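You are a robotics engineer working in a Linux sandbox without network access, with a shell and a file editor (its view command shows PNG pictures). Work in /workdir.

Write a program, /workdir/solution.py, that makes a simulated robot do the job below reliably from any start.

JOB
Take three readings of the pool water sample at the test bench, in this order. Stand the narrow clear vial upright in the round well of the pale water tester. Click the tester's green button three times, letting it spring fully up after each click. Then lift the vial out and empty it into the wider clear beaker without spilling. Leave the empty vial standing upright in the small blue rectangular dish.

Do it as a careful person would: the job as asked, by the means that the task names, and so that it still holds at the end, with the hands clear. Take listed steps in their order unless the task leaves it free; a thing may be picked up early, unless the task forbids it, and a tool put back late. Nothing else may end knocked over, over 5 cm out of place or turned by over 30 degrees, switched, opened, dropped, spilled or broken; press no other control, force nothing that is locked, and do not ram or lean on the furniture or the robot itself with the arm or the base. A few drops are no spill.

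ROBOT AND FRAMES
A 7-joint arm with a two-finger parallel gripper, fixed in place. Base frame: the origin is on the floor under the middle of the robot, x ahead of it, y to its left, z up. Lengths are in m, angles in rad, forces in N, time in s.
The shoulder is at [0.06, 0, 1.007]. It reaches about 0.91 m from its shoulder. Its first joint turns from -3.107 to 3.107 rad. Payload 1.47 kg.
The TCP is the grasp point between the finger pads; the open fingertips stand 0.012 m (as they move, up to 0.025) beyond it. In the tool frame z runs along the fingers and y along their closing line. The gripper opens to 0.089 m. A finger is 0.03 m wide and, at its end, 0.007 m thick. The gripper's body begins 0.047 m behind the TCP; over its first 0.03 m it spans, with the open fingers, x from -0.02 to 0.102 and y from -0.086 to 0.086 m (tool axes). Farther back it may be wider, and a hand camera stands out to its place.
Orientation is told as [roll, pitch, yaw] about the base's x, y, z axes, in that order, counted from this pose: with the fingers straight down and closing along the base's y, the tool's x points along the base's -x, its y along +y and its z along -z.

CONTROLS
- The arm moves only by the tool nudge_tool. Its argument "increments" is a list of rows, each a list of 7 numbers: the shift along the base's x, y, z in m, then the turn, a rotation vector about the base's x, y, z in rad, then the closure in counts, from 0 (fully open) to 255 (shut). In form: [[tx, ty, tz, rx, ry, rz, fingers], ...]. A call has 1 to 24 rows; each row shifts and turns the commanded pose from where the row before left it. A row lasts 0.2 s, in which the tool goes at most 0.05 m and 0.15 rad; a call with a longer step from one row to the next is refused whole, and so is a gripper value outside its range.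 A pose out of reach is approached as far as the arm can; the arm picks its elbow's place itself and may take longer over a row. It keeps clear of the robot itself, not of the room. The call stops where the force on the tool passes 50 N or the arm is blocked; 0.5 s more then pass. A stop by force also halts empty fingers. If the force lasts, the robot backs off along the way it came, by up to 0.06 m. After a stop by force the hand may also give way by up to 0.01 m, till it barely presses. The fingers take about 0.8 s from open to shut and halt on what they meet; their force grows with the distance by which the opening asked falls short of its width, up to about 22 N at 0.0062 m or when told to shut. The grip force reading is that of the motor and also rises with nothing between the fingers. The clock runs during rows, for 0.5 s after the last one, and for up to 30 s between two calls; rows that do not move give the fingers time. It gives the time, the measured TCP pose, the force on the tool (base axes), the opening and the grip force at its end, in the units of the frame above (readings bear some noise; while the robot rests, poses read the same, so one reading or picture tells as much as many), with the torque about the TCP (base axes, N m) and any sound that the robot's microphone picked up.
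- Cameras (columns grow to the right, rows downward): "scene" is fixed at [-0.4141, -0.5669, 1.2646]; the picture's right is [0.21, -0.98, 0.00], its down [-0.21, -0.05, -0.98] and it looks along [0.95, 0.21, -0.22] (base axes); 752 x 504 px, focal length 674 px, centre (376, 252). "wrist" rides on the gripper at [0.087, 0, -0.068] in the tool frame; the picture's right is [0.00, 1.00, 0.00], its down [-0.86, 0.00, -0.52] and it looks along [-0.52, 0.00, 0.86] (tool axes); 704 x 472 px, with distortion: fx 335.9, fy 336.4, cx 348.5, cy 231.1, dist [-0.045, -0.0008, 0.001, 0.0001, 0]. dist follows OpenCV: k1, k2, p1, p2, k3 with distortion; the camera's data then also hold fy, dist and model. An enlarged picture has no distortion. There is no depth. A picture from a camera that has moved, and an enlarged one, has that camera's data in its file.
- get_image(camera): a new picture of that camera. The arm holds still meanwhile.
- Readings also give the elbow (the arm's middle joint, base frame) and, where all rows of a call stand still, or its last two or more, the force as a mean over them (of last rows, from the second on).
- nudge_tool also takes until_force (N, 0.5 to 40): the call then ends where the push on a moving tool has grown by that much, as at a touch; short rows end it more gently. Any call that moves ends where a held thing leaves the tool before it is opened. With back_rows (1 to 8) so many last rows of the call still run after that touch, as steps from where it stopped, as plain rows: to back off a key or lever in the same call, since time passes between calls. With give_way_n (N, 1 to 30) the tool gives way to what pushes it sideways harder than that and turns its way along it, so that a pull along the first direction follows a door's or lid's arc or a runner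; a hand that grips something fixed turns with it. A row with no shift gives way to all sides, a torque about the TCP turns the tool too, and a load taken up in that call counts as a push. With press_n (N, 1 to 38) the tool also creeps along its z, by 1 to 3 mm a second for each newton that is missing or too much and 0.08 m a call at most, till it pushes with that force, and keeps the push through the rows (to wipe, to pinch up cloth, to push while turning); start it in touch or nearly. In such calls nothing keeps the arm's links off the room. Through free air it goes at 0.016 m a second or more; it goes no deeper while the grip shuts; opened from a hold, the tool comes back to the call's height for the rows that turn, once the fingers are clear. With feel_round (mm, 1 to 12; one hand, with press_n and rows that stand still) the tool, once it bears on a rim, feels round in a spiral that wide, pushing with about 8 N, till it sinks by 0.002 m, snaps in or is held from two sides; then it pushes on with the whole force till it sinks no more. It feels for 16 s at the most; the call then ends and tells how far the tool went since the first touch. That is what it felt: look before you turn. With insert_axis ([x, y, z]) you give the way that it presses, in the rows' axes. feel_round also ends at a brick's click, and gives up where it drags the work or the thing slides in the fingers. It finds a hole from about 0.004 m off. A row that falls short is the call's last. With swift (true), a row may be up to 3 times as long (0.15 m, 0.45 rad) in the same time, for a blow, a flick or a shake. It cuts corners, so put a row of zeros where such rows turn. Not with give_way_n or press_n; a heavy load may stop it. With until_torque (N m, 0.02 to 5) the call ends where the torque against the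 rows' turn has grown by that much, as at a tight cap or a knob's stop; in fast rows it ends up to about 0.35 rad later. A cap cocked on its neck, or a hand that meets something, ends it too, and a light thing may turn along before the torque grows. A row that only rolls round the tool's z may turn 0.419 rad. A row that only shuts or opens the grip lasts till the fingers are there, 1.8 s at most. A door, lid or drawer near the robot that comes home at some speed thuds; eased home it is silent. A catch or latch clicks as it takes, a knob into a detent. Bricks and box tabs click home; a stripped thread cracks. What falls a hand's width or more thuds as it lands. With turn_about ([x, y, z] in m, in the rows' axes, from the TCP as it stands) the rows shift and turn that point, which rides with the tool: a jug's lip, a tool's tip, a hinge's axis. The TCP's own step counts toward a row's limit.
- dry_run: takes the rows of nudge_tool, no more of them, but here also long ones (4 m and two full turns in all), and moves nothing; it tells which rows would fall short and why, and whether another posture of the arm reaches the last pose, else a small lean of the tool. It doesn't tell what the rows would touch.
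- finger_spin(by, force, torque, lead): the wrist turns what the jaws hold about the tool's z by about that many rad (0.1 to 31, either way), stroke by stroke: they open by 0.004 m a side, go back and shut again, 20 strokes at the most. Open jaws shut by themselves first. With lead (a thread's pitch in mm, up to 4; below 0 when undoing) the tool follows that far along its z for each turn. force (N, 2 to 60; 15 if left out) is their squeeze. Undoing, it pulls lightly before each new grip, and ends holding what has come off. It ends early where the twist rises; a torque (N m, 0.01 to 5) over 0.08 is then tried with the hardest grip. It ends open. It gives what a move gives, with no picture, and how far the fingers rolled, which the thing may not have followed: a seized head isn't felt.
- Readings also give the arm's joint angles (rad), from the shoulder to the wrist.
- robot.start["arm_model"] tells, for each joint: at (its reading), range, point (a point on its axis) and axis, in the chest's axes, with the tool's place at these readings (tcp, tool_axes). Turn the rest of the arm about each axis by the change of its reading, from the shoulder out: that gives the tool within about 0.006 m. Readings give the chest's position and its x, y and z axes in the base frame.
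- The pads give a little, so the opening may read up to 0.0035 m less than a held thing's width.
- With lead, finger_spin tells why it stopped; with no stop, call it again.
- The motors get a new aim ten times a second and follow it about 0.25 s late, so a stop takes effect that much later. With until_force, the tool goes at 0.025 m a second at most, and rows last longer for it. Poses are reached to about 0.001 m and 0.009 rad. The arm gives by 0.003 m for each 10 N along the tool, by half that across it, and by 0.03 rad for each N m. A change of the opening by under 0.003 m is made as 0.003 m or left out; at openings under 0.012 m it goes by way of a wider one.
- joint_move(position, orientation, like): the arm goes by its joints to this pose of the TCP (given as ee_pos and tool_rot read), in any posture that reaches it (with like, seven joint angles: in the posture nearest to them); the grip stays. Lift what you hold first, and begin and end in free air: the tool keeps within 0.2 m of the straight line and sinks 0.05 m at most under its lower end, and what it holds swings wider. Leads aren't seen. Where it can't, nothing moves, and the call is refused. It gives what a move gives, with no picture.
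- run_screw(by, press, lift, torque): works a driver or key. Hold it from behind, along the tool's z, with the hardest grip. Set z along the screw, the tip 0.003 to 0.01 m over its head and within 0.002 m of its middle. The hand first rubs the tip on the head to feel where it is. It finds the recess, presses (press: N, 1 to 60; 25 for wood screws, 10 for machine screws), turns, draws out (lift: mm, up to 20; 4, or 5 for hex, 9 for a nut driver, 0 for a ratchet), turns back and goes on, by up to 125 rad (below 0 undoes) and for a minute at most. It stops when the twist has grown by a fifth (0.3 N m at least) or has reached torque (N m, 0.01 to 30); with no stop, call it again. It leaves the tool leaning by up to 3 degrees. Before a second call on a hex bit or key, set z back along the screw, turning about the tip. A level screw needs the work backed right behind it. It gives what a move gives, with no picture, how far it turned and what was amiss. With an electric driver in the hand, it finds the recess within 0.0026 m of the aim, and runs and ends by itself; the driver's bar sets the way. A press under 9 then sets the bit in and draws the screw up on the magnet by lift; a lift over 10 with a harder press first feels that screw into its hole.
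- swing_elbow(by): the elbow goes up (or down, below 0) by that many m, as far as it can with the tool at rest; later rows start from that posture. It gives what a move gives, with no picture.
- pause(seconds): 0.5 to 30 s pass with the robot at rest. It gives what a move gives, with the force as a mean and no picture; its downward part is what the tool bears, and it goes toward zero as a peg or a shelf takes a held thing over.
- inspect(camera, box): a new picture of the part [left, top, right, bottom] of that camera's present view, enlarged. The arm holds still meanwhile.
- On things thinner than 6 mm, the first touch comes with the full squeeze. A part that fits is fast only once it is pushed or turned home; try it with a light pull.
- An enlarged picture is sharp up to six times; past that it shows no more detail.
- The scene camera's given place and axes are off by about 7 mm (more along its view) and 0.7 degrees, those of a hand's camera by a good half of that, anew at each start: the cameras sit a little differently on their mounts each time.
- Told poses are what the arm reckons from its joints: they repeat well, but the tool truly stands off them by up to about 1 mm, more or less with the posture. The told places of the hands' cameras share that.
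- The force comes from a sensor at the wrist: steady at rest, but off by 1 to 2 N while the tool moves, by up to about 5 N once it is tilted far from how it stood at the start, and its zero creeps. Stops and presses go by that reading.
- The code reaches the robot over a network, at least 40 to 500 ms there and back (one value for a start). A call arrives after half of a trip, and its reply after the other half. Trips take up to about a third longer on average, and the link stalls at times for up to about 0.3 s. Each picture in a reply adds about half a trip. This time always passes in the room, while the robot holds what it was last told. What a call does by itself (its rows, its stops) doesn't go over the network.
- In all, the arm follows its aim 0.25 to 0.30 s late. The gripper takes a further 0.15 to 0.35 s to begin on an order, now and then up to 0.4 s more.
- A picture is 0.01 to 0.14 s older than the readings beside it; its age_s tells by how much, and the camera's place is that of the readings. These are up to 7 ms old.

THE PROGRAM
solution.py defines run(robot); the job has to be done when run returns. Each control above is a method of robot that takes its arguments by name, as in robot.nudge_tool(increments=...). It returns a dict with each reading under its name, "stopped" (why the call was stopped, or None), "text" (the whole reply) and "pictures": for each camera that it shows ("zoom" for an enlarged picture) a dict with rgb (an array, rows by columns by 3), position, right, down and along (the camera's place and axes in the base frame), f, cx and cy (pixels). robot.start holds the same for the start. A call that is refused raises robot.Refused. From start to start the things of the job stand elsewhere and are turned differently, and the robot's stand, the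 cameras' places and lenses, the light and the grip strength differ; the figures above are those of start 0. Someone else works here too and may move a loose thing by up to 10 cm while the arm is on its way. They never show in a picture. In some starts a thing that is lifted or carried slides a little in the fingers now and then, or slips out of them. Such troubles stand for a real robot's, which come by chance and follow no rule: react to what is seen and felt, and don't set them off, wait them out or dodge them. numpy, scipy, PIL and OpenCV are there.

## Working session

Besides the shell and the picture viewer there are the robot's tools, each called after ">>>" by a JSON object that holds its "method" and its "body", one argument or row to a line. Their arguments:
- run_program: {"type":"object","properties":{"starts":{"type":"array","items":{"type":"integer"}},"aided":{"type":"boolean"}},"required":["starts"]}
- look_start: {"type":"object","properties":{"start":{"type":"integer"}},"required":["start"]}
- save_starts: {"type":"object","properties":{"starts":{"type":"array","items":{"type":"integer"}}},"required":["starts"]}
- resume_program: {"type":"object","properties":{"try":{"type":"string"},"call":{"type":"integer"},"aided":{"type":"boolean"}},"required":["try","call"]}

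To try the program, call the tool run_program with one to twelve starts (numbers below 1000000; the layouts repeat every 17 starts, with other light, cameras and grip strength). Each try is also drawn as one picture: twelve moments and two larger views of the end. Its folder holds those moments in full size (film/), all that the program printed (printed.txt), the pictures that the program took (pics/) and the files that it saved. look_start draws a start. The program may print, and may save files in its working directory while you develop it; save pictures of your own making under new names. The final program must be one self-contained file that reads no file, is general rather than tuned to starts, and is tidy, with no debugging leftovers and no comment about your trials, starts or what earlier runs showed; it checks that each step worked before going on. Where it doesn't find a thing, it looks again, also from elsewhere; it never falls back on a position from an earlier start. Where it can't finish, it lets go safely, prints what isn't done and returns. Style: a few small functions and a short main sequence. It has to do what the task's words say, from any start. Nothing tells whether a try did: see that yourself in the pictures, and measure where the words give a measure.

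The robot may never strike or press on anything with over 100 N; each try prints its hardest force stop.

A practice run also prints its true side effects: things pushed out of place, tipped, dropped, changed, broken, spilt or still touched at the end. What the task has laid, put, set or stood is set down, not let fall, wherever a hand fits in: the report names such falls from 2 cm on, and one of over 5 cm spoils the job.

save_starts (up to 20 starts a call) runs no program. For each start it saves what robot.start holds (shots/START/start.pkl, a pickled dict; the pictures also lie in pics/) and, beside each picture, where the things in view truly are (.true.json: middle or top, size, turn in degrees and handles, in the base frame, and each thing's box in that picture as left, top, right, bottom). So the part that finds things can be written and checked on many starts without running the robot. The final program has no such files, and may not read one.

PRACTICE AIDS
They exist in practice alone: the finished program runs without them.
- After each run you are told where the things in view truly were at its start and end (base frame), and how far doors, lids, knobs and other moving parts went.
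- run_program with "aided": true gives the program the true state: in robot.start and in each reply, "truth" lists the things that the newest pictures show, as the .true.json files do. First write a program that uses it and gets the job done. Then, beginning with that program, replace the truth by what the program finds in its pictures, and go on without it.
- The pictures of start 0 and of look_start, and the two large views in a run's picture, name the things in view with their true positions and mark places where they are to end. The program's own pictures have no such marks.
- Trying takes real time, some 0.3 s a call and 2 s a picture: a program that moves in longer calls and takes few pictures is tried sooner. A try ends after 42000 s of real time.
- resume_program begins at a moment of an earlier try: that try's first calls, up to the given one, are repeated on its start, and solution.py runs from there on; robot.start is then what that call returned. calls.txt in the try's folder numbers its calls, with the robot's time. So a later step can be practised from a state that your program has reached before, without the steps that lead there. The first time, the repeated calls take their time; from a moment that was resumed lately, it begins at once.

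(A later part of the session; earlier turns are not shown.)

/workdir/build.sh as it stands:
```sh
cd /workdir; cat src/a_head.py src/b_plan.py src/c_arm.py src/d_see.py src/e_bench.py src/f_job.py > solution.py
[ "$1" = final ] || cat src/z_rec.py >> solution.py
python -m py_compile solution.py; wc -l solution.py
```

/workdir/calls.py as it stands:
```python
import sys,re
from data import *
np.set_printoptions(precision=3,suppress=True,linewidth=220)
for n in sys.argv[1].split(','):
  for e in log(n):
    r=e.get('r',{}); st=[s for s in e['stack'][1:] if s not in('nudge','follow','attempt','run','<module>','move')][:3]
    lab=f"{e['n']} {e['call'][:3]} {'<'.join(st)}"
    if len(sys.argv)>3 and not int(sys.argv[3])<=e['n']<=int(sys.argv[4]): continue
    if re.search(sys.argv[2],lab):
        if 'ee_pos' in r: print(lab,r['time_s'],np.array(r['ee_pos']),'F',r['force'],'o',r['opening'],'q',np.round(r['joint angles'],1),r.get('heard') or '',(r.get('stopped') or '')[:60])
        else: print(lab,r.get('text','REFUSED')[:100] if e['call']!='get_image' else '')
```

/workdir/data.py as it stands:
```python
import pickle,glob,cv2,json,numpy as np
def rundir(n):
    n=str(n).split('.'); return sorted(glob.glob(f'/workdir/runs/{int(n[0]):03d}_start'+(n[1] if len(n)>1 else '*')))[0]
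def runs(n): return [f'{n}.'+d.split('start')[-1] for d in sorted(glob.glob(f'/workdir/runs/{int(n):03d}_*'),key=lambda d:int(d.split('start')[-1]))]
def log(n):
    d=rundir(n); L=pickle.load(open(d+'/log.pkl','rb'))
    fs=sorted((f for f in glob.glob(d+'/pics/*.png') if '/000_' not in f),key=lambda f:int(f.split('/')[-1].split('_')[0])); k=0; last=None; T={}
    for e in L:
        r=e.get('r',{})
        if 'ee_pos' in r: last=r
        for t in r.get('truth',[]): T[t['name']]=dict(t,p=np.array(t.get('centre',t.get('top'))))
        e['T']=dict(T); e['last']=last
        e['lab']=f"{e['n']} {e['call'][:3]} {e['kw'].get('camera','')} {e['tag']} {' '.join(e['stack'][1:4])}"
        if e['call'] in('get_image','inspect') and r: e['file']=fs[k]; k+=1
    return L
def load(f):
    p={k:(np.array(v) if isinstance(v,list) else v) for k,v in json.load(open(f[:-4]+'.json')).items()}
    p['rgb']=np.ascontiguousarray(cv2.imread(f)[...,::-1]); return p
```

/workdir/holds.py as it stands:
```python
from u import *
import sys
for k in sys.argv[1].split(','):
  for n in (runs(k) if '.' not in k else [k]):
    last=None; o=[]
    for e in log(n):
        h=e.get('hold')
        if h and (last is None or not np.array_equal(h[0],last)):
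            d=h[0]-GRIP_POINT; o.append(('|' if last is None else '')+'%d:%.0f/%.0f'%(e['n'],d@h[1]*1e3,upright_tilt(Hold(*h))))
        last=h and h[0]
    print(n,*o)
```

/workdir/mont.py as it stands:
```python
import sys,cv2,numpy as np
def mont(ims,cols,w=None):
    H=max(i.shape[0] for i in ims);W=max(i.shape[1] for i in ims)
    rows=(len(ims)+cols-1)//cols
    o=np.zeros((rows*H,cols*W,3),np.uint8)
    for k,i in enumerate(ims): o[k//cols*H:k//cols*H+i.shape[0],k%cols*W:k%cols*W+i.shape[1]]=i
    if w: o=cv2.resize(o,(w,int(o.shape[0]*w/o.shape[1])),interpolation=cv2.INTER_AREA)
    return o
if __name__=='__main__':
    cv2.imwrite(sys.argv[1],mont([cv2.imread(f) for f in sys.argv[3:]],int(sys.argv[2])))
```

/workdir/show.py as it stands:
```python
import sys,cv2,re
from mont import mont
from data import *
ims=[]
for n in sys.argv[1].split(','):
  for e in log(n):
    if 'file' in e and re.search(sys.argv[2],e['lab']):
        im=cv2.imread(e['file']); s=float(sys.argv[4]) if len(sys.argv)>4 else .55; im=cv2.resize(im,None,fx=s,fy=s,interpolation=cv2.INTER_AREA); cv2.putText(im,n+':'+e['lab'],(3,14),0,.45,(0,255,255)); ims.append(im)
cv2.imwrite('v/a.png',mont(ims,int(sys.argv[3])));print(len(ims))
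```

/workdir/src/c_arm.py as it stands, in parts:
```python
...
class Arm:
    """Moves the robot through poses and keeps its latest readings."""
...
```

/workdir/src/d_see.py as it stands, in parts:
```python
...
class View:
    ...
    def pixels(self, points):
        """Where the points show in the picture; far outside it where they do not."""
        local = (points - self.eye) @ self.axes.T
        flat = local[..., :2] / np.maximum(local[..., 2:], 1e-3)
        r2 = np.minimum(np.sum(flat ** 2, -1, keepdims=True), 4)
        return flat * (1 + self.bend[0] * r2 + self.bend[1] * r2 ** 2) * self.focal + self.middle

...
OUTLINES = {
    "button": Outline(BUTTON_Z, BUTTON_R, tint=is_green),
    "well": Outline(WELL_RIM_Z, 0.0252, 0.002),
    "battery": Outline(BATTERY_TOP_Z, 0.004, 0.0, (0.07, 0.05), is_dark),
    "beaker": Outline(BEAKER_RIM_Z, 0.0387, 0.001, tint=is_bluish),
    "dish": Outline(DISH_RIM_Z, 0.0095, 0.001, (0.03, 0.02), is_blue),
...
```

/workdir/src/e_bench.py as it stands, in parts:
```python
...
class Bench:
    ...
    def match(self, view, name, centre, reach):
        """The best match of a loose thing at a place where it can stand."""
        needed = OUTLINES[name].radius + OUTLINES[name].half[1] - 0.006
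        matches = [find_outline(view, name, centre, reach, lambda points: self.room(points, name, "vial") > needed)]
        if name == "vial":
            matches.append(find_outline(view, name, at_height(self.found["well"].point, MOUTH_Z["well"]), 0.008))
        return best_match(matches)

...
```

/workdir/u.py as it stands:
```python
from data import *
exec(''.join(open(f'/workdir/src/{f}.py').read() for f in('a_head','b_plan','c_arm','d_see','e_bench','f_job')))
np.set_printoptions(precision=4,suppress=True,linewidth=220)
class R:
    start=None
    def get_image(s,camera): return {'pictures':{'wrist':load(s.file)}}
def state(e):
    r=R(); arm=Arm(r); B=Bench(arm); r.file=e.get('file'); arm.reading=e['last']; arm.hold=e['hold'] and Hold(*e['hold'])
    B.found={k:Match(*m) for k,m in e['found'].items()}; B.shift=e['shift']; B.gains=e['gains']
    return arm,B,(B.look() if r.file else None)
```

View /workdir/v/a.png

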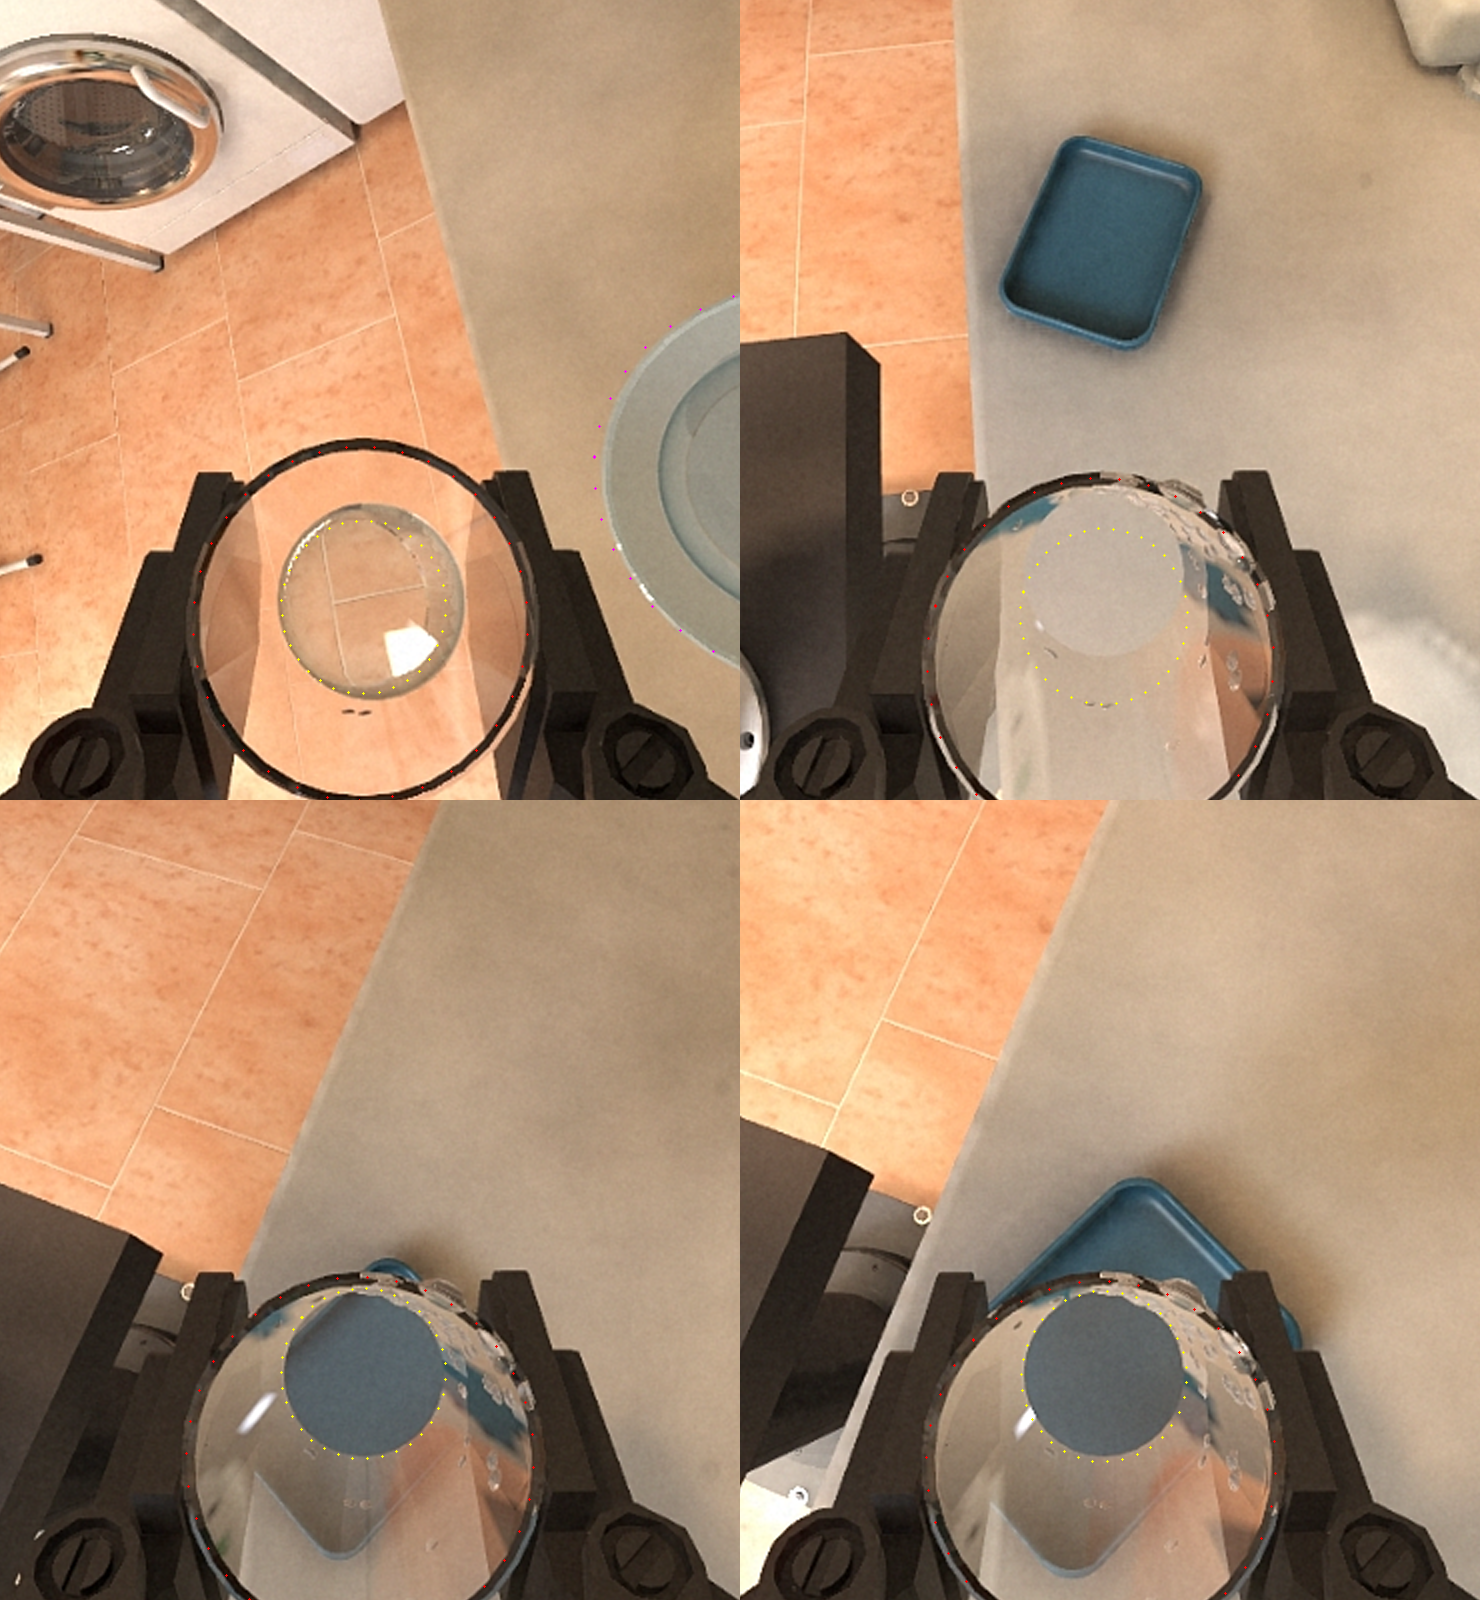

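```bash
cd /workdir && sh build.sh
```

```text
981 solution.py
```

>>> {"method": "run_program", "body": {
  "starts": [154,156,159,162,163,164,165,166,167,168,169]
}}

```text
start 154: the program ran to its end; ended at 212 s after 125 calls; force stops 0; side effects: none; picture: runs/017_start154/film.png
truly, at the start (base frame, m): sample vial middle [0.567, -0.447, 0.923], turned -137.0 degrees; water tester's well top [0.435, -0.406, 0.895], turned -135.0 degrees; test button middle [0.357, -0.329, 0.925], slid to -0.0 (shut 0.0, open 0.004); pool sample beaker middle [0.697, -0.243, 0.925], turned -131.0 degrees; reagent dish middle [0.244, -0.711, 0.885], turned -86.0 degrees
truly, at the end (base frame, m): sample vial middle [0.246, -0.711, 0.927], turned 129.0 degrees; water tester's well top [0.435, -0.406, 0.895], turned -135.0 degrees; test button middle [0.357, -0.329, 0.925], slid to -0.0 (shut 0.0, open 0.004); pool sample beaker middle [0.697, -0.243, 0.925], turned -131.0 degrees; reagent dish middle [0.244, -0.711, 0.885], turned -86.0 degrees; pH reducer bottle middle [0.394, -0.722, 1.47], turned -114.0 degrees; pH reducer bottle middle [0.484, -0.635, 1.47], turned -135.0 degrees
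truly, parts that move: test button slides from 0 (shut) to 4 (open) mm: -0 at the start, -0 to 4 on the way, -0 at the end; unions drawer slides from 0 (shut) to 121 (open) mm: 0 at the start, 0 to 0 on the way, 0 at the end; caps drawer slides from 0 (shut) to 121 (open) mm: 0 at the start, 0 to 0 on the way, 0 at the end; hooks drawer slides from 0 (shut) to 121 (open) mm: 0 at the start, 0 to 0 on the way, 0 at the end; corks drawer slides from 0 (shut) to 121 (open) mm: 0 at the start, 0 to 0 on the way, 0 at the end; keys drawer slides from 0 (shut) to 121 (open) mm: 0 at the start, 0 to 0 on the way, 0 at the end; pins drawer slides from 0 (shut) to 121 (open) mm: 0 at the start, 0 to 0 on the way, 0 at the end; nuts drawer slides from 0 (shut) to 121 (open) mm: 0 at the start, 0 to 0 on the way, 0 at the end
55 load_tester: the dish has been moved
104 park_vial: the dish has been moved
125 Done.

start 156: the program ran to its end; ended at 200 s after 119 calls; force stops 0; side effects: none; picture: runs/017_start156/film.png
truly, at the start (base frame, m): sample vial middle [0.287, 0.585, 0.923], turned -7.0 degrees; water tester's well top [0.477, 0.435, 0.895], turned -45.0 degrees; test button middle [0.4, 0.357, 0.925], slid to -0.0 (shut 0.0, open 0.004); pool sample beaker middle [0.26, 0.752, 0.925], turned -108.0 degrees; reagent dish middle [0.75, 0.415, 0.885], turned 165.0 degrees
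truly, at the end (base frame, m): sample vial middle [0.75, 0.414, 0.927], turned -33.0 degrees; water tester's well top [0.477, 0.435, 0.895], turned -45.0 degrees; test button middle [0.4, 0.357, 0.925], slid to -0.0 (shut 0.0, open 0.004); pool sample beaker middle [0.26, 0.752, 0.925], turned -108.0 degrees; reagent dish middle [0.75, 0.415, 0.885], turned 165.0 degrees; pH reducer bottle middle [0.706, 0.484, 1.47], turned -45.0 degrees
truly, parts that move: test button slides from 0 (shut) to 4 (open) mm: -0 at the start, -0 to 4 on the way, -0 at the end; unions drawer slides from 0 (shut) to 121 (open) mm: 0 at the start, 0 to 0 on the way, 0 at the end; caps drawer slides from 0 (shut) to 121 (open) mm: 0 at the start, 0 to 0 on the way, 0 at the end; reagent drawer slides from 0 (shut) to 361 (open) mm: 0 at the start, 0 to 0 on the way, 0 at the end; corks drawer slides from 0 (shut) to 121 (open) mm: 0 at the start, 0 to 0 on the way, 0 at the end; keys drawer slides from 0 (shut) to 121 (open) mm: 0 at the start, 0 to 0 on the way, 0 at the end; pins drawer slides from 0 (shut) to 121 (open) mm: 0 at the start, 0 to 0 on the way, 0 at the end; can press lever turns from 0 (shut) to 80 (open) degrees: -0 at the start, -0 to -0 on the way, -0 at the end
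119 Done.

start 159: the program ran to its end; ended at 206 s after 119 calls; force stops 0; side effects: none; picture: runs/017_start159/film.png
truly, at the start (base frame, m): sample vial middle [0.563, -0.592, 0.923], turned 177.0 degrees; water tester's well top [0.32, -0.795, 0.895], turned 180.0 degrees; test button middle [0.32, -0.685, 0.925], slid to -0.0 (shut 0.0, open 0.004); pool sample beaker middle [0.656, -0.58, 0.925], turned -147.0 degrees; reagent dish middle [0.323, -0.514, 0.885], turned 134.0 degrees
truly, at the end (base frame, m): sample vial middle [0.322, -0.514, 0.927], turned 177.0 degrees; water tester's well top [0.32, -0.795, 0.895], turned 180.0 degrees; test button middle [0.32, -0.685, 0.925], slid to -0.0 (shut 0.0, open 0.004); pool sample beaker middle [0.656, -0.58, 0.925], turned -147.0 degrees; reagent dish middle [0.323, -0.514, 0.885], turned 134.0 degrees
truly, parts that move: test button slides from 0 (shut) to 4 (open) mm: -0 at the start, -0 to 4 on the way, -0 at the end; reagent drawer slides from 0 (shut) to 361 (open) mm: 0 at the start, 0 to 0 on the way, 0 at the end; unions drawer slides from 0 (shut) to 121 (open) mm: 0 at the start, 0 to 0 on the way, 0 at the end; caps drawer slides from 0 (shut) to 121 (open) mm: 0 at the start, 0 to 0 on the way, 0 at the end; corks drawer slides from 0 (shut) to 121 (open) mm: 0 at the start, 0 to 0 on the way, 0 at the end; keys drawer slides from 0 (shut) to 121 (open) mm: 0 at the start, 0 to 0 on the way, 0 at the end; can press lever turns from 0 (shut) to 80 (open) degrees: -0 at the start, -0 to -0 on the way, -0 at the end
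119 Done.

start 162: the program ran to its end; ended at 440 s after 403 calls; force stops 0; side effects: vial tipped; spilled 24 ml or g; something was spilt; picture: runs/017_start162/film.png
truly, at the start (base frame, m): sample vial middle [0.542, 0.114, 0.923], turned -5.0 degrees; water tester's well top [0.76, 0.223, 0.895], turned -45.0 degrees; test button middle [0.682, 0.145, 0.925], slid to -0.0 (shut 0.0, open 0.004); pool sample beaker middle [0.498, 0.213, 0.925], turned 31.0 degrees; reagent dish middle [0.8, -0.142, 0.885], turned 149.0 degrees
truly, at the end (base frame, m): sample vial middle [0.586, 0.085, 0.9], turned 53.0 degrees; water tester's well top [0.76, 0.223, 0.895], turned -45.0 degrees; test button middle [0.682, 0.145, 0.925], slid to -0.0 (shut 0.0, open 0.004); pool sample beaker middle [0.498, 0.213, 0.925], turned 31.0 degrees; reagent dish middle [0.8, -0.142, 0.885], turned 149.0 degrees
truly, parts that move: test button slides from 0 (shut) to 4 (open) mm: -0 at the start, -0 to -0 on the way, -0 at the end; caps drawer slides from 0 (shut) to 121 (open) mm: 0 at the start, 0 to 0 on the way, 0 at the end; keys drawer slides from 0 (shut) to 121 (open) mm: 0 at the start, 0 to 0 on the way, 0 at the end; can press lever turns from 0 (shut) to 80 (open) degrees: -0 at the start, -0 to -0 on the way, -0 at the end; hooks drawer slides from 0 (shut) to 121 (open) mm: 0 at the start, 0 to 0 on the way, 0 at the end; screws drawer slides from 0 (shut) to 121 (open) mm: 0 at the start, 0 to 0 on the way, 0 at the end
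41 load_tester: the arm stopped: stopped in row 8: the held thing left the tool; the commande
94 load_tester: the vial is nowhere to be seen
145 load_tester: the vial is nowhere to be seen
196 load_tester: the vial is nowhere to be seen
247 load_tester: the vial is nowhere to be seen
298 load_tester: the vial is nowhere to be seen
350 load_tester: the vial is nowhere to be seen
401 load_tester: the vial is nowhere to be seen
403 Not done: load_tester, click, click, click, empty_vial, park_vial

start 163: the program ran to its end; ended at 218 s after 120 calls; force stops 0; side effects: none; picture: runs/017_start163/film.png
truly, at the start (base frame, m): sample vial middle [0.728, 0.363, 0.923], turned -92.0 degrees; water tester's well top [0.689, 0.152, 0.895], turned -45.0 degrees; test button middle [0.612, 0.074, 0.925], slid to -0.0 (shut 0.0, open 0.004); pool sample beaker middle [0.516, 0.474, 0.925], turned 90.0 degrees; reagent dish middle [0.887, 0.061, 0.885], turned 153.0 degrees
truly, at the end (base frame, m): sample vial middle [0.883, 0.062, 0.927], turned -129.0 degrees; water tester's well top [0.689, 0.152, 0.895], turned -45.0 degrees; test button middle [0.612, 0.074, 0.925], slid to -0.0 (shut 0.0, open 0.004); pool sample beaker middle [0.516, 0.474, 0.925], turned 90.0 degrees; reagent dish middle [0.887, 0.061, 0.885], turned 153.0 degrees; unions drawer middle [0.719, 0.408, 1.264], slid to 0.0 (shut 0.0, open 0.121)
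truly, parts that move: test button slides from 0 (shut) to 4 (open) mm: -0 at the start, -0 to 4 on the way, -0 at the end; unions drawer slides from 0 (shut) to 121 (open) mm: 0 at the start, 0 to 0 on the way, 0 at the end; caps drawer slides from 0 (shut) to 121 (open) mm: 0 at the start, 0 to 0 on the way, 0 at the end; corks drawer slides from 0 (shut) to 121 (open) mm: 0 at the start, 0 to 0 on the way, 0 at the end; keys drawer slides from 0 (shut) to 121 (open) mm: 0 at the start, 0 to 0 on the way, 0 at the end; can press lever turns from 0 (shut) to 80 (open) degrees: -0 at the start, -0 to -0 on the way, -0 at the end; pins drawer slides from 0 (shut) to 121 (open) mm: 0 at the start, 0 to 0 on the way, 0 at the end; bulbs drawer slides from 0 (shut) to 121 (open) mm: 0 at the start, 0 to 0 on the way, 0 at the end
120 Done.

start 164: the program ran to its end; ended at 254 s after 118 calls; force stops 0; side effects: none; picture: runs/017_start164/film.png
truly, at the start (base frame, m): sample vial middle [0.56, 0.347, 0.923], turned 110.0 degrees; water tester's well top [0.595, 0.12, 0.895], turned -90.0 degrees; test button middle [0.485, 0.12, 0.925], slid to -0.0 (shut 0.0, open 0.004); pool sample beaker middle [0.718, 0.225, 0.925], turned 1.0 degrees; reagent dish middle [0.411, 0.125, 0.885], turned -130.0 degrees
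truly, at the end (base frame, m): sample vial middle [0.411, 0.125, 0.926], turned -5.0 degrees; water tester's well top [0.595, 0.12, 0.895], turned -90.0 degrees; test button middle [0.485, 0.12, 0.925], slid to -0.0 (shut 0.0, open 0.004); pool sample beaker middle [0.718, 0.225, 0.925], turned 1.0 degrees; reagent dish middle [0.411, 0.125, 0.885], turned -130.0 degrees; unions drawer middle [0.797, 0.28, 1.264], slid to 0.0 (shut 0.0, open 0.121); caps drawer middle [0.797, 0.28, 1.364], slid to 0.0 (shut 0.0, open 0.121); corks drawer middle [0.797, 0.44, 1.264], slid to 0.0 (shut 0.0, open 0.121); pH reducer bottle middle [0.791, -0.007, 1.47], turned -90.0 degrees
truly, parts that move: test button slides from 0 (shut) to 4 (open) mm: -0 at the start, -0 to 4 on the way, -0 at the end; unions drawer slides from 0 (shut) to 121 (open) mm: 0 at the start, 0 to 0 on the way, 0 at the end; caps drawer slides from 0 (shut) to 121 (open) mm: 0 at the start, 0 to 0 on the way, 0 at the end; reagent drawer slides from 0 (shut) to 361 (open) mm: 0 at the start, 0 to 0 on the way, 0 at the end; corks drawer slides from 0 (shut) to 121 (open) mm: 0 at the start, 0 to 0 on the way, 0 at the end; keys drawer slides from 0 (shut) to 121 (open) mm: 0 at the start, 0 to 0 on the way, 0 at the end; can press lever turns from 0 (shut) to 80 (open) degrees: -0 at the start, -0 to -0 on the way, -0 at the end
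118 Done.

start 165: the program ran to its end; ended at 235 s after 118 calls; force stops 0; side effects: none; picture: runs/017_start165/film.png
truly, at the start (base frame, m): sample vial middle [0.164, 0.747, 0.923], turned 8.0 degrees; water tester's well top [0.336, 0.647, 0.895], turned -45.0 degrees; test button middle [0.258, 0.569, 0.925], slid to -0.0 (shut 0.0, open 0.004); pool sample beaker middle [0.192, 0.865, 0.925], turned 8.0 degrees; reagent dish middle [0.404, 0.697, 0.885], turned 173.0 degrees
truly, at the end (base frame, m): sample vial middle [0.405, 0.699, 0.927], turned -10.0 degrees; water tester's well top [0.336, 0.647, 0.895], turned -45.0 degrees; test button middle [0.258, 0.569, 0.925], slid to -0.0 (shut 0.0, open 0.004); pool sample beaker middle [0.192, 0.865, 0.925], turned 8.0 degrees; reagent dish middle [0.404, 0.697, 0.885], turned 173.0 degrees
truly, parts that move: test button slides from 0 (shut) to 4 (open) mm: -0 at the start, -0 to 4 on the way, -0 at the end; reagent drawer slides from 0 (shut) to 361 (open) mm: 0 at the start, 0 to 0 on the way, 0 at the end; unions drawer slides from 0 (shut) to 121 (open) mm: 0 at the start, 0 to 0 on the way, 0 at the end; caps drawer slides from 0 (shut) to 121 (open) mm: 0 at the start, 0 to 0 on the way, 0 at the end; corks drawer slides from 0 (shut) to 121 (open) mm: 0 at the start, 0 to 0 on the way, 0 at the end; keys drawer slides from 0 (shut) to 121 (open) mm: 0 at the start, 0 to 0 on the way, 0 at the end; hooks drawer slides from 0 (shut) to 121 (open) mm: 0 at the start, 0 to 0 on the way, 0 at the end; can press lever turns from 0 (shut) to 80 (open) degrees: -0 at the start, -0 to -0 on the way, -0 at the end
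118 Done.

start 166: the program ran to its end; ended at 226 s after 118 calls; force stops 0; side effects: none; picture: runs/017_start166/film.png
truly, at the start (base frame, m): sample vial middle [0.667, -0.354, 0.923], turned -135.0 degrees; water tester's well top [0.364, -0.548, 0.895], turned -135.0 degrees; test button middle [0.287, -0.47, 0.925], slid to -0.0 (shut 0.0, open 0.004); pool sample beaker middle [0.579, -0.629, 0.925], turned 98.0 degrees; reagent dish middle [0.085, -0.816, 0.885], turned -124.0 degrees
truly, at the end (base frame, m): sample vial middle [0.085, -0.814, 0.926], turned 105.0 degrees; water tester's well top [0.364, -0.548, 0.895], turned -135.0 degrees; test button middle [0.287, -0.47, 0.925], slid to -0.0 (shut 0.0, open 0.004); pool sample beaker middle [0.579, -0.629, 0.925], turned 98.0 degrees; reagent dish middle [0.085, -0.816, 0.885], turned -124.0 degrees
truly, parts that move: test button slides from 0 (shut) to 4 (open) mm: -0 at the start, -0 to 4 on the way, -0 at the end; unions drawer slides from 0 (shut) to 121 (open) mm: 0 at the start, 0 to 0 on the way, 0 at the end; caps drawer slides from 0 (shut) to 121 (open) mm: 0 at the start, 0 to 0 on the way, 0 at the end; corks drawer slides from 0 (shut) to 121 (open) mm: 0 at the start, 0 to 0 on the way, 0 at the end; keys drawer slides from 0 (shut) to 121 (open) mm: 0 at the start, 0 to 0 on the way, 0 at the end; can press lever turns from 0 (shut) to 80 (open) degrees: -0 at the start, -0 to -0 on the way, -0 at the end; pins drawer slides from 0 (shut) to 121 (open) mm: 0 at the start, 0 to 0 on the way, 0 at the end; hooks drawer slides from 0 (shut) to 121 (open) mm: 0 at the start, 0 to 0 on the way, 0 at the end
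118 Done.

start 167: the program ran to its end; ended at 206 s after 121 calls; force stops 0; side effects: none; picture: runs/017_start167/film.png
truly, at the start (base frame, m): sample vial middle [0.163, 0.553, 0.923], turned 179.0 degrees; water tester's well top [0.477, 0.435, 0.895], turned -45.0 degrees; test button middle [0.4, 0.357, 0.925], slid to -0.0 (shut 0.0, open 0.004); pool sample beaker middle [0.39, 0.691, 0.925], turned 144.0 degrees; reagent dish middle [0.557, 0.291, 0.885], turned 37.0 degrees
truly, at the end (base frame, m): sample vial middle [0.558, 0.29, 0.927], turned 153.0 degrees; water tester's well top [0.477, 0.435, 0.895], turned -45.0 degrees; test button middle [0.4, 0.357, 0.925], slid to -0.0 (shut 0.0, open 0.004); pool sample beaker middle [0.39, 0.691, 0.925], turned 144.0 degrees; reagent dish middle [0.557, 0.291, 0.885], turned 37.0 degrees; golf trolley battery middle [0.724, 0.172, 0.945], turned -45.0 degrees
truly, parts that move: test button slides from 0 (shut) to 4 (open) mm: -0 at the start, -0 to 4 on the way, -0 at the end; unions drawer slides from 0 (shut) to 121 (open) mm: 0 at the start, 0 to 0 on the way, 0 at the end; caps drawer slides from 0 (shut) to 121 (open) mm: 0 at the start, 0 to 0 on the way, 0 at the end; corks drawer slides from 0 (shut) to 121 (open) mm: 0 at the start, 0 to 0 on the way, 0 at the end; keys drawer slides from 0 (shut) to 121 (open) mm: 0 at the start, 0 to 0 on the way, 0 at the end; pins drawer slides from 0 (shut) to 121 (open) mm: 0 at the start, 0 to 0 on the way, 0 at the end; can press lever turns from 0 (shut) to 80 (open) degrees: -0 at the start, -0 to -0 on the way, -0 at the end; bulbs drawer slides from 0 (shut) to 121 (open) mm: 0 at the start, 0 to 0 on the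 way, 0 at the end
121 Done.

start 168: the program ran to its end; ended at 227 s after 120 calls; force stops 0; side effects: none; picture: runs/017_start168/film.png
truly, at the start (base frame, m): sample vial middle [0.426, 0.256, 0.923], turned 36.0 degrees; water tester's well top [0.595, 0.32, 0.895], turned -90.0 degrees; test button middle [0.485, 0.32, 0.925], slid to -0.0 (shut 0.0, open 0.004); pool sample beaker middle [0.357, 0.53, 0.925], turned 148.0 degrees; reagent dish middle [0.316, 0.182, 0.885], turned -116.0 degrees
truly, at the end (base frame, m): sample vial middle [0.316, 0.181, 0.927], turned 155.0 degrees; water tester's well top [0.595, 0.32, 0.895], turned -90.0 degrees; test button middle [0.485, 0.32, 0.925], slid to -0.0 (shut 0.0, open 0.004); pool sample beaker middle [0.357, 0.53, 0.925], turned 148.0 degrees; reagent dish middle [0.316, 0.182, 0.885], turned -116.0 degrees; golf trolley battery middle [0.519, -0.04, 0.945], turned -90.0 degrees; unions drawer middle [0.797, 0.48, 1.264], slid to 0.0 (shut 0.0, open 0.121)
truly, parts that move: test button slides from 0 (shut) to 4 (open) mm: -0 at the start, -0 to 4 on the way, -0 at the end; unions drawer slides from 0 (shut) to 121 (open) mm: 0 at the start, 0 to 0 on the way, 0 at the end; corks drawer slides from 0 (shut) to 121 (open) mm: 0 at the start, 0 to 0 on the way, 0 at the end; hooks drawer slides from 0 (shut) to 121 (open) mm: 0 at the start, 0 to 0 on the way, 0 at the end; can press lever turns from 0 (shut) to 80 (open) degrees: -0 at the start, -0 to -0 on the way, -0 at the end
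120 Done.

start 169: the program ran to its end; ended at 256 s after 149 calls; force stops 0; side effects: none; picture: runs/017_start169/film.png
truly, at the start (base frame, m): sample vial middle [0.143, 0.546, 0.923], turned 59.0 degrees; water tester's well top [0.336, 0.718, 0.895], turned -45.0 degrees; test button middle [0.258, 0.64, 0.925], slid to -0.0 (shut 0.0, open 0.004); pool sample beaker middle [0.089, 0.782, 0.925], turned 15.0 degrees; reagent dish middle [0.261, 0.484, 0.885], turned -123.0 degrees
truly, at the end (base frame, m): sample vial middle [0.261, 0.486, 0.927], turned 34.0 degrees; water tester's well top [0.336, 0.718, 0.895], turned -45.0 degrees; test button middle [0.258, 0.64, 0.925], slid to -0.0 (shut 0.0, open 0.004); pool sample beaker middle [0.089, 0.782, 0.925], turned 15.0 degrees; reagent dish middle [0.26, 0.485, 0.885], turned -123.0 degrees; golf trolley battery middle [0.558, 0.431, 0.945], turned -45.0 degrees
truly, parts that move: test button slides from 0 (shut) to 4 (open) mm: -0 at the start, -0 to 4 on the way, -0 at the end; reagent drawer slides from 0 (shut) to 361 (open) mm: 0 at the start, 0 to 0 on the way, 0 at the end; unions drawer slides from 0 (shut) to 121 (open) mm: 0 at the start, 0 to 0 on the way, 0 at the end; caps drawer slides from 0 (shut) to 121 (open) mm: 0 at the start, 0 to 0 on the way, 0 at the end; socket switch turns from -7 (shut) to 7 (open) degrees: -7 at the start, -7 to -7 on the way, -7 at the end; can press lever turns from 0 (shut) to 80 (open) degrees: -0 at the start, -0 to -0 on the way, -0 at the end
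115 park_vial: the vial has been moved
149 Done.
```

```bash
cd /workdir && python holds.py 17; python calls.py 17.162 'nud|get|pau' 33 46 | cut -c1-220; python - <<'E'
from u import *
L=log('17.162'); print(np.array(L[40]['kw']['increments'])[:,:3].cumsum(0)[:12]); print(L[40]['r']['text'][:900])
E
python show.py 17.162 '^(33|39|4[2-9]) ' 2 1
```

```text
17.154 |41:27/40 44:27/40 48:26/40 52:26/40 |84:27/45 87:27/45 92:27/45 100:27/45 105:26/45 110:26/45 114:26/45 118:25/45
17.156 |41:27/40 44:27/40 48:27/40 52:27/40 |83:27/50 86:27/50 91:27/50 99:28/50 104:28/50 108:28/50 112:28/50
17.159 |42:27/45 45:28/45 49:28/45 53:28/45 |84:27/45 87:27/45 92:28/45 100:28/45 104:28/45 108:28/45 112:29/45
17.162 |41:27/40
17.163 |42:27/40 45:27/40 49:27/40 53:26/40 |84:27/45 87:27/45 92:27/45 100:28/45 105:28/45 109:27/45 113:27/45
17.164 |41:27/40 44:27/40 48:26/40 52:26/40 |83:27/50 86:27/50 91:27/50 99:28/50 103:28/50 107:27/50 111:27/50
17.165 |41:27/40 44:29/40 48:29/40 52:29/40 |83:27/50 86:28/50 91:28/50 99:28/50 103:28/50 107:28/50 111:28/50
17.166 |41:27/40 44:28/40 48:28/40 52:28/40 |83:27/55 86:28/55 91:28/55 99:28/55 103:27/55 107:27/55 111:27/55
17.167 |41:27/40 44:28/40 49:28/40 54:27/40 |85:27/50 88:28/50 94:28/50 102:29/50 106:29/50 110:28/50 114:28/50
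17.168 |42:27/40 45:27/40 49:27/40 53:27/40 |84:27/50 87:26/50 93:26/50 101:26/50 105:26/50 109:26/50 113:26/50
17.169 |41:27/40 44:27/40 48:28/40 53:27/40 |84:27/45 87:27/45 92:28/45 100:27/45 104:25/45 108:25/45 112:22/45 |127:27/45 130:28/45 134:28/45 138:28/45 142:28/45
33 pau look<pick_up<load_tester 46.4 [0.536 0.106 1.006] F [0.0, 0.1, -0.3] o 0.068 q [ 0.1 -0.2 -0.   2.3  0.8  0.8 -1.6]  
34 get pick_up<load_tester<_run_code 
35 nud pick_up<load_tester 49.4 [0.539 0.107 0.945] F [-0.1, 0.2, -0.2] o 0.068 q [ 0.1 -0.1 -0.   2.4  1.   0.7 -1.7]  
36 pau look<pick_up<load_tester 50.5 [0.539 0.107 0.946] F [-0.1, 0.2, -0.2] o 0.068 q [ 0.1 -0.1 -0.   2.4  1.   0.7 -1.7]  
37 get pick_up<load_tester<_run_code 
38 nud pick_up<load_tester 52.5 [0.538 0.108 0.946] F [0.1, -0.1, -0.3] o 0.068 q [ 0.1 -0.1 -0.   2.3  1.   0.7 -1.7]  
39 nud grip<pick_up<load_tester 54.4 [0.539 0.108 0.946] F [0.0, 0.0, -0.4] o 0.048 q [ 0.1 -0.1 -0.   2.3  1.   0.7 -1.7]  
40 nud grip<pick_up<load_tester 56.2 [0.539 0.108 0.946] F [-0.1, 0.1, -0.4] o 0.0396 q [ 0.1 -0.1 -0.   2.3  1.   0.7 -1.7]  
41 nud pick_up<load_tester 58.5 [0.539 0.108 1.006] F [0.1, 0.1, -0.5] o 0.0288 q [ 0.1 -0.2 -0.   2.3  0.8  0.8 -1.6]  stopped in row 8: the held thing left the tool; the commande
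42 nud grip<recover<_run_code 61.0 [0.539 0.109 1.006] F [0.2, 0.2, -0.6] o 0.068 q [ 0.1 -0.2 -0.   2.3  0.8  0.8 -1.6]  
43 nud recover<_run_code<_run_module_as_main 62.4 [0.538 0.108 1.03 ] F [0.0, 0.1, -0.2] o 0.068 q [ 0.1 -0.2 -0.   2.2  0.8  0.9 -1.5]  
44 pau look<place<has_vial 63.5 [0.538 0.108 1.03 ] F [0.0, 0.2, -0.2] o 0.068 q [ 0.1 -0.2 -0.   2.2  0.8  0.9 -1.5]  
45 get place<has_vial<load_tester 
[[ 0.     -0.      0.0026]
 [ 0.     -0.      0.0094]
 [ 0.0001 -0.0001  0.0189]
 [ 0.0001 -0.0001  0.0299]
 [ 0.0002 -0.0002  0.0409]
 [ 0.0002 -0.0002  0.0505]
 [ 0.0003 -0.0002  0.0573]
 [ 0.0003 -0.0002  0.0599]]
time_s: 58.5
ee_pos: [0.5389, 0.1083, 1.0061]
tool_rot: [-0.005, 0.697, -2.079]
force: [0.1, 0.1, -0.5]
ft_torque: [0.06, -0.04, 0.03]
opening: 0.0288
grip_force: 0.0
joint angles: [0.065, -0.169, -0.044, 2.279, 0.836, 0.836, -1.564]
elbow: [0.063, -0.0019, 1.3049]
joints allow a turn about the tool's z of: [4.538, -1.396]
chest position: [-0.0, -0.0002, 1.0068]
chest axes: [[1.0, 0.0, 0.0], [0.0, 1.0, 0.0], [0.0, 0.0, 1.0]]
stopped in row 8: the held thing left the tool; the commanded pose is now the measured one
2
```

View /workdir/v/a.png

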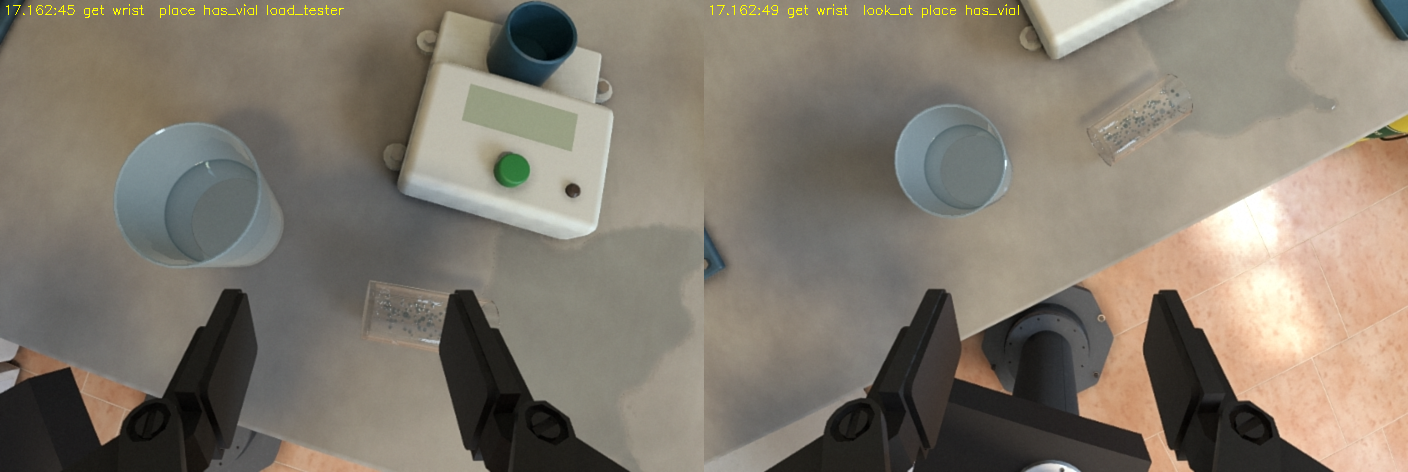

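```bash
cd /workdir && cat > t22.py <<'E'
from u import *
from mont import mont
import sys
ims=[];Arm.settle=lambda s:None
for a in sys.argv[1:]:
    n,c=a.split(':'); e=log(n)[int(c)-1]; arm,B,v=state(e); im=cv2.imread(e['file']); cv2.putText(im,a,(3,14),0,.5,(0,255,255))
    for k in ('beaker','dish','vial'):
        if k in B.found:
            m=B.match(v,k,B.found[k].point,.11); print(a,k,'%.2f'%m.score,m.point,'was',B.found[k].point)
            if m.score>.45:
              o=OUTLINES[k]
              for t in np.linspace(0,6.28,40):
                d=np.array([np.cos(t),np.sin(t)]); p=Rotation.from_euler('z',m.yaw).apply([*(d*o.radius+np.sign(d)*o.half),0]); cv2.circle(im,tuple(v.pixels(m.point+p).round().astype(int).tolist()),1,(0,0,255),-1)
    ims.append(im)
cv2.imwrite('v/a.png',mont(ims,2))
E
python t22.py 17.154:55 17.169:115 17.163:104 17.169:111; python calls.py 17.169 'nud|get' 104 118 | cut -c1-200
```

```text
17.154:55 beaker -0.00 [ 0.5428 -0.3963  0.97  ] was [ 0.6958 -0.2433  0.97  ]
17.154:55 dish 0.80 [ 0.2559 -0.6961  0.89  ] was [ 0.2456 -0.7051  0.89  ]
17.154:55 vial 0.84 [ 0.4335 -0.4055  0.981 ] was [ 0.4331 -0.4057  0.981 ]
17.169:115 beaker 0.00 [-0.0636  0.6287  0.97  ] was [0.0894 0.7817 0.97  ]
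17.169:115 dish 0.79 [0.2615 0.4863 0.89  ] was [0.261  0.4854 0.89  ]
17.169:115 vial 0.76 [0.2636 0.4973 0.969 ] was [0.261  0.4854 0.969 ]
17.163:104 beaker 0.00 [0.3612 0.3213 0.97  ] was [0.5142 0.4743 0.97  ]
17.163:104 dish 0.92 [0.8839 0.0631 0.89  ] was [0.8763 0.0672 0.89  ]
17.169:111 beaker 0.00 [-0.0636  0.6287  0.97  ] was [0.0894 0.7817 0.97  ]
17.169:111 dish 0.00 [0.1013 0.3257 0.89  ] was [0.261  0.4854 0.89  ]
105 nud start_plan<carry_to<park_vial 188.8 [0.26  0.488 1.012] F [-0.2, -0.2, -0.5] o 0.0384 q [ 0.7 -0.1  0.3  2.3  1.1  0.6 -1.5]  
107 get carry_to<park_vial<_run_code 
108 nud lower<set_down<park_vial 193.0 [0.261 0.488 0.995] F [-0.1, -0.3, -0.5] o 0.0384 q [ 0.7 -0.1  0.4  2.3  1.1  0.6 -1.6]  
109 nud lower<set_down<park_vial 196.3 [0.261 0.488 0.954] F [0.0, -0.2, 0.3] o 0.0384 q [ 0.7 -0.   0.4  2.3  1.2  0.5 -1.7]  stopped in row 13: the force on the tool changed by as much 
111 get set_down<park_vial<_run_code 
112 nud grip<set_down<park_vial 201.2 [0.261 0.489 0.954] F [0.0, 0.0, -0.2] o 0.0677 q [ 0.7 -0.   0.4  2.3  1.2  0.5 -1.7]  
113 nud set_down<park_vial 203.5 [0.26  0.488 1.011] F [-0.1, -0.3, 0.0] o 0.0677 q [ 0.7 -0.1  0.3  2.3  1.1  0.7 -1.5]  
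115 get set_down<park_vial<_run_code 
116 nud recover<_run_code<_run_module_as_main 207.0 [0.26  0.488 1.03 ] F [0.1, -0.2, -0.1] o 0.0677 q [ 0.7 -0.2  0.3  2.3  1.   0.7 -1.5]  
118 nud start_plan<pick_up<park_vial 208.5 [0.265 0.491 1.009] F [0.1, -0.5, -0.3] o 0.0677 q [ 0.7 -0.1  0.3  2.3  1.1  0.6 -1.5]  
```

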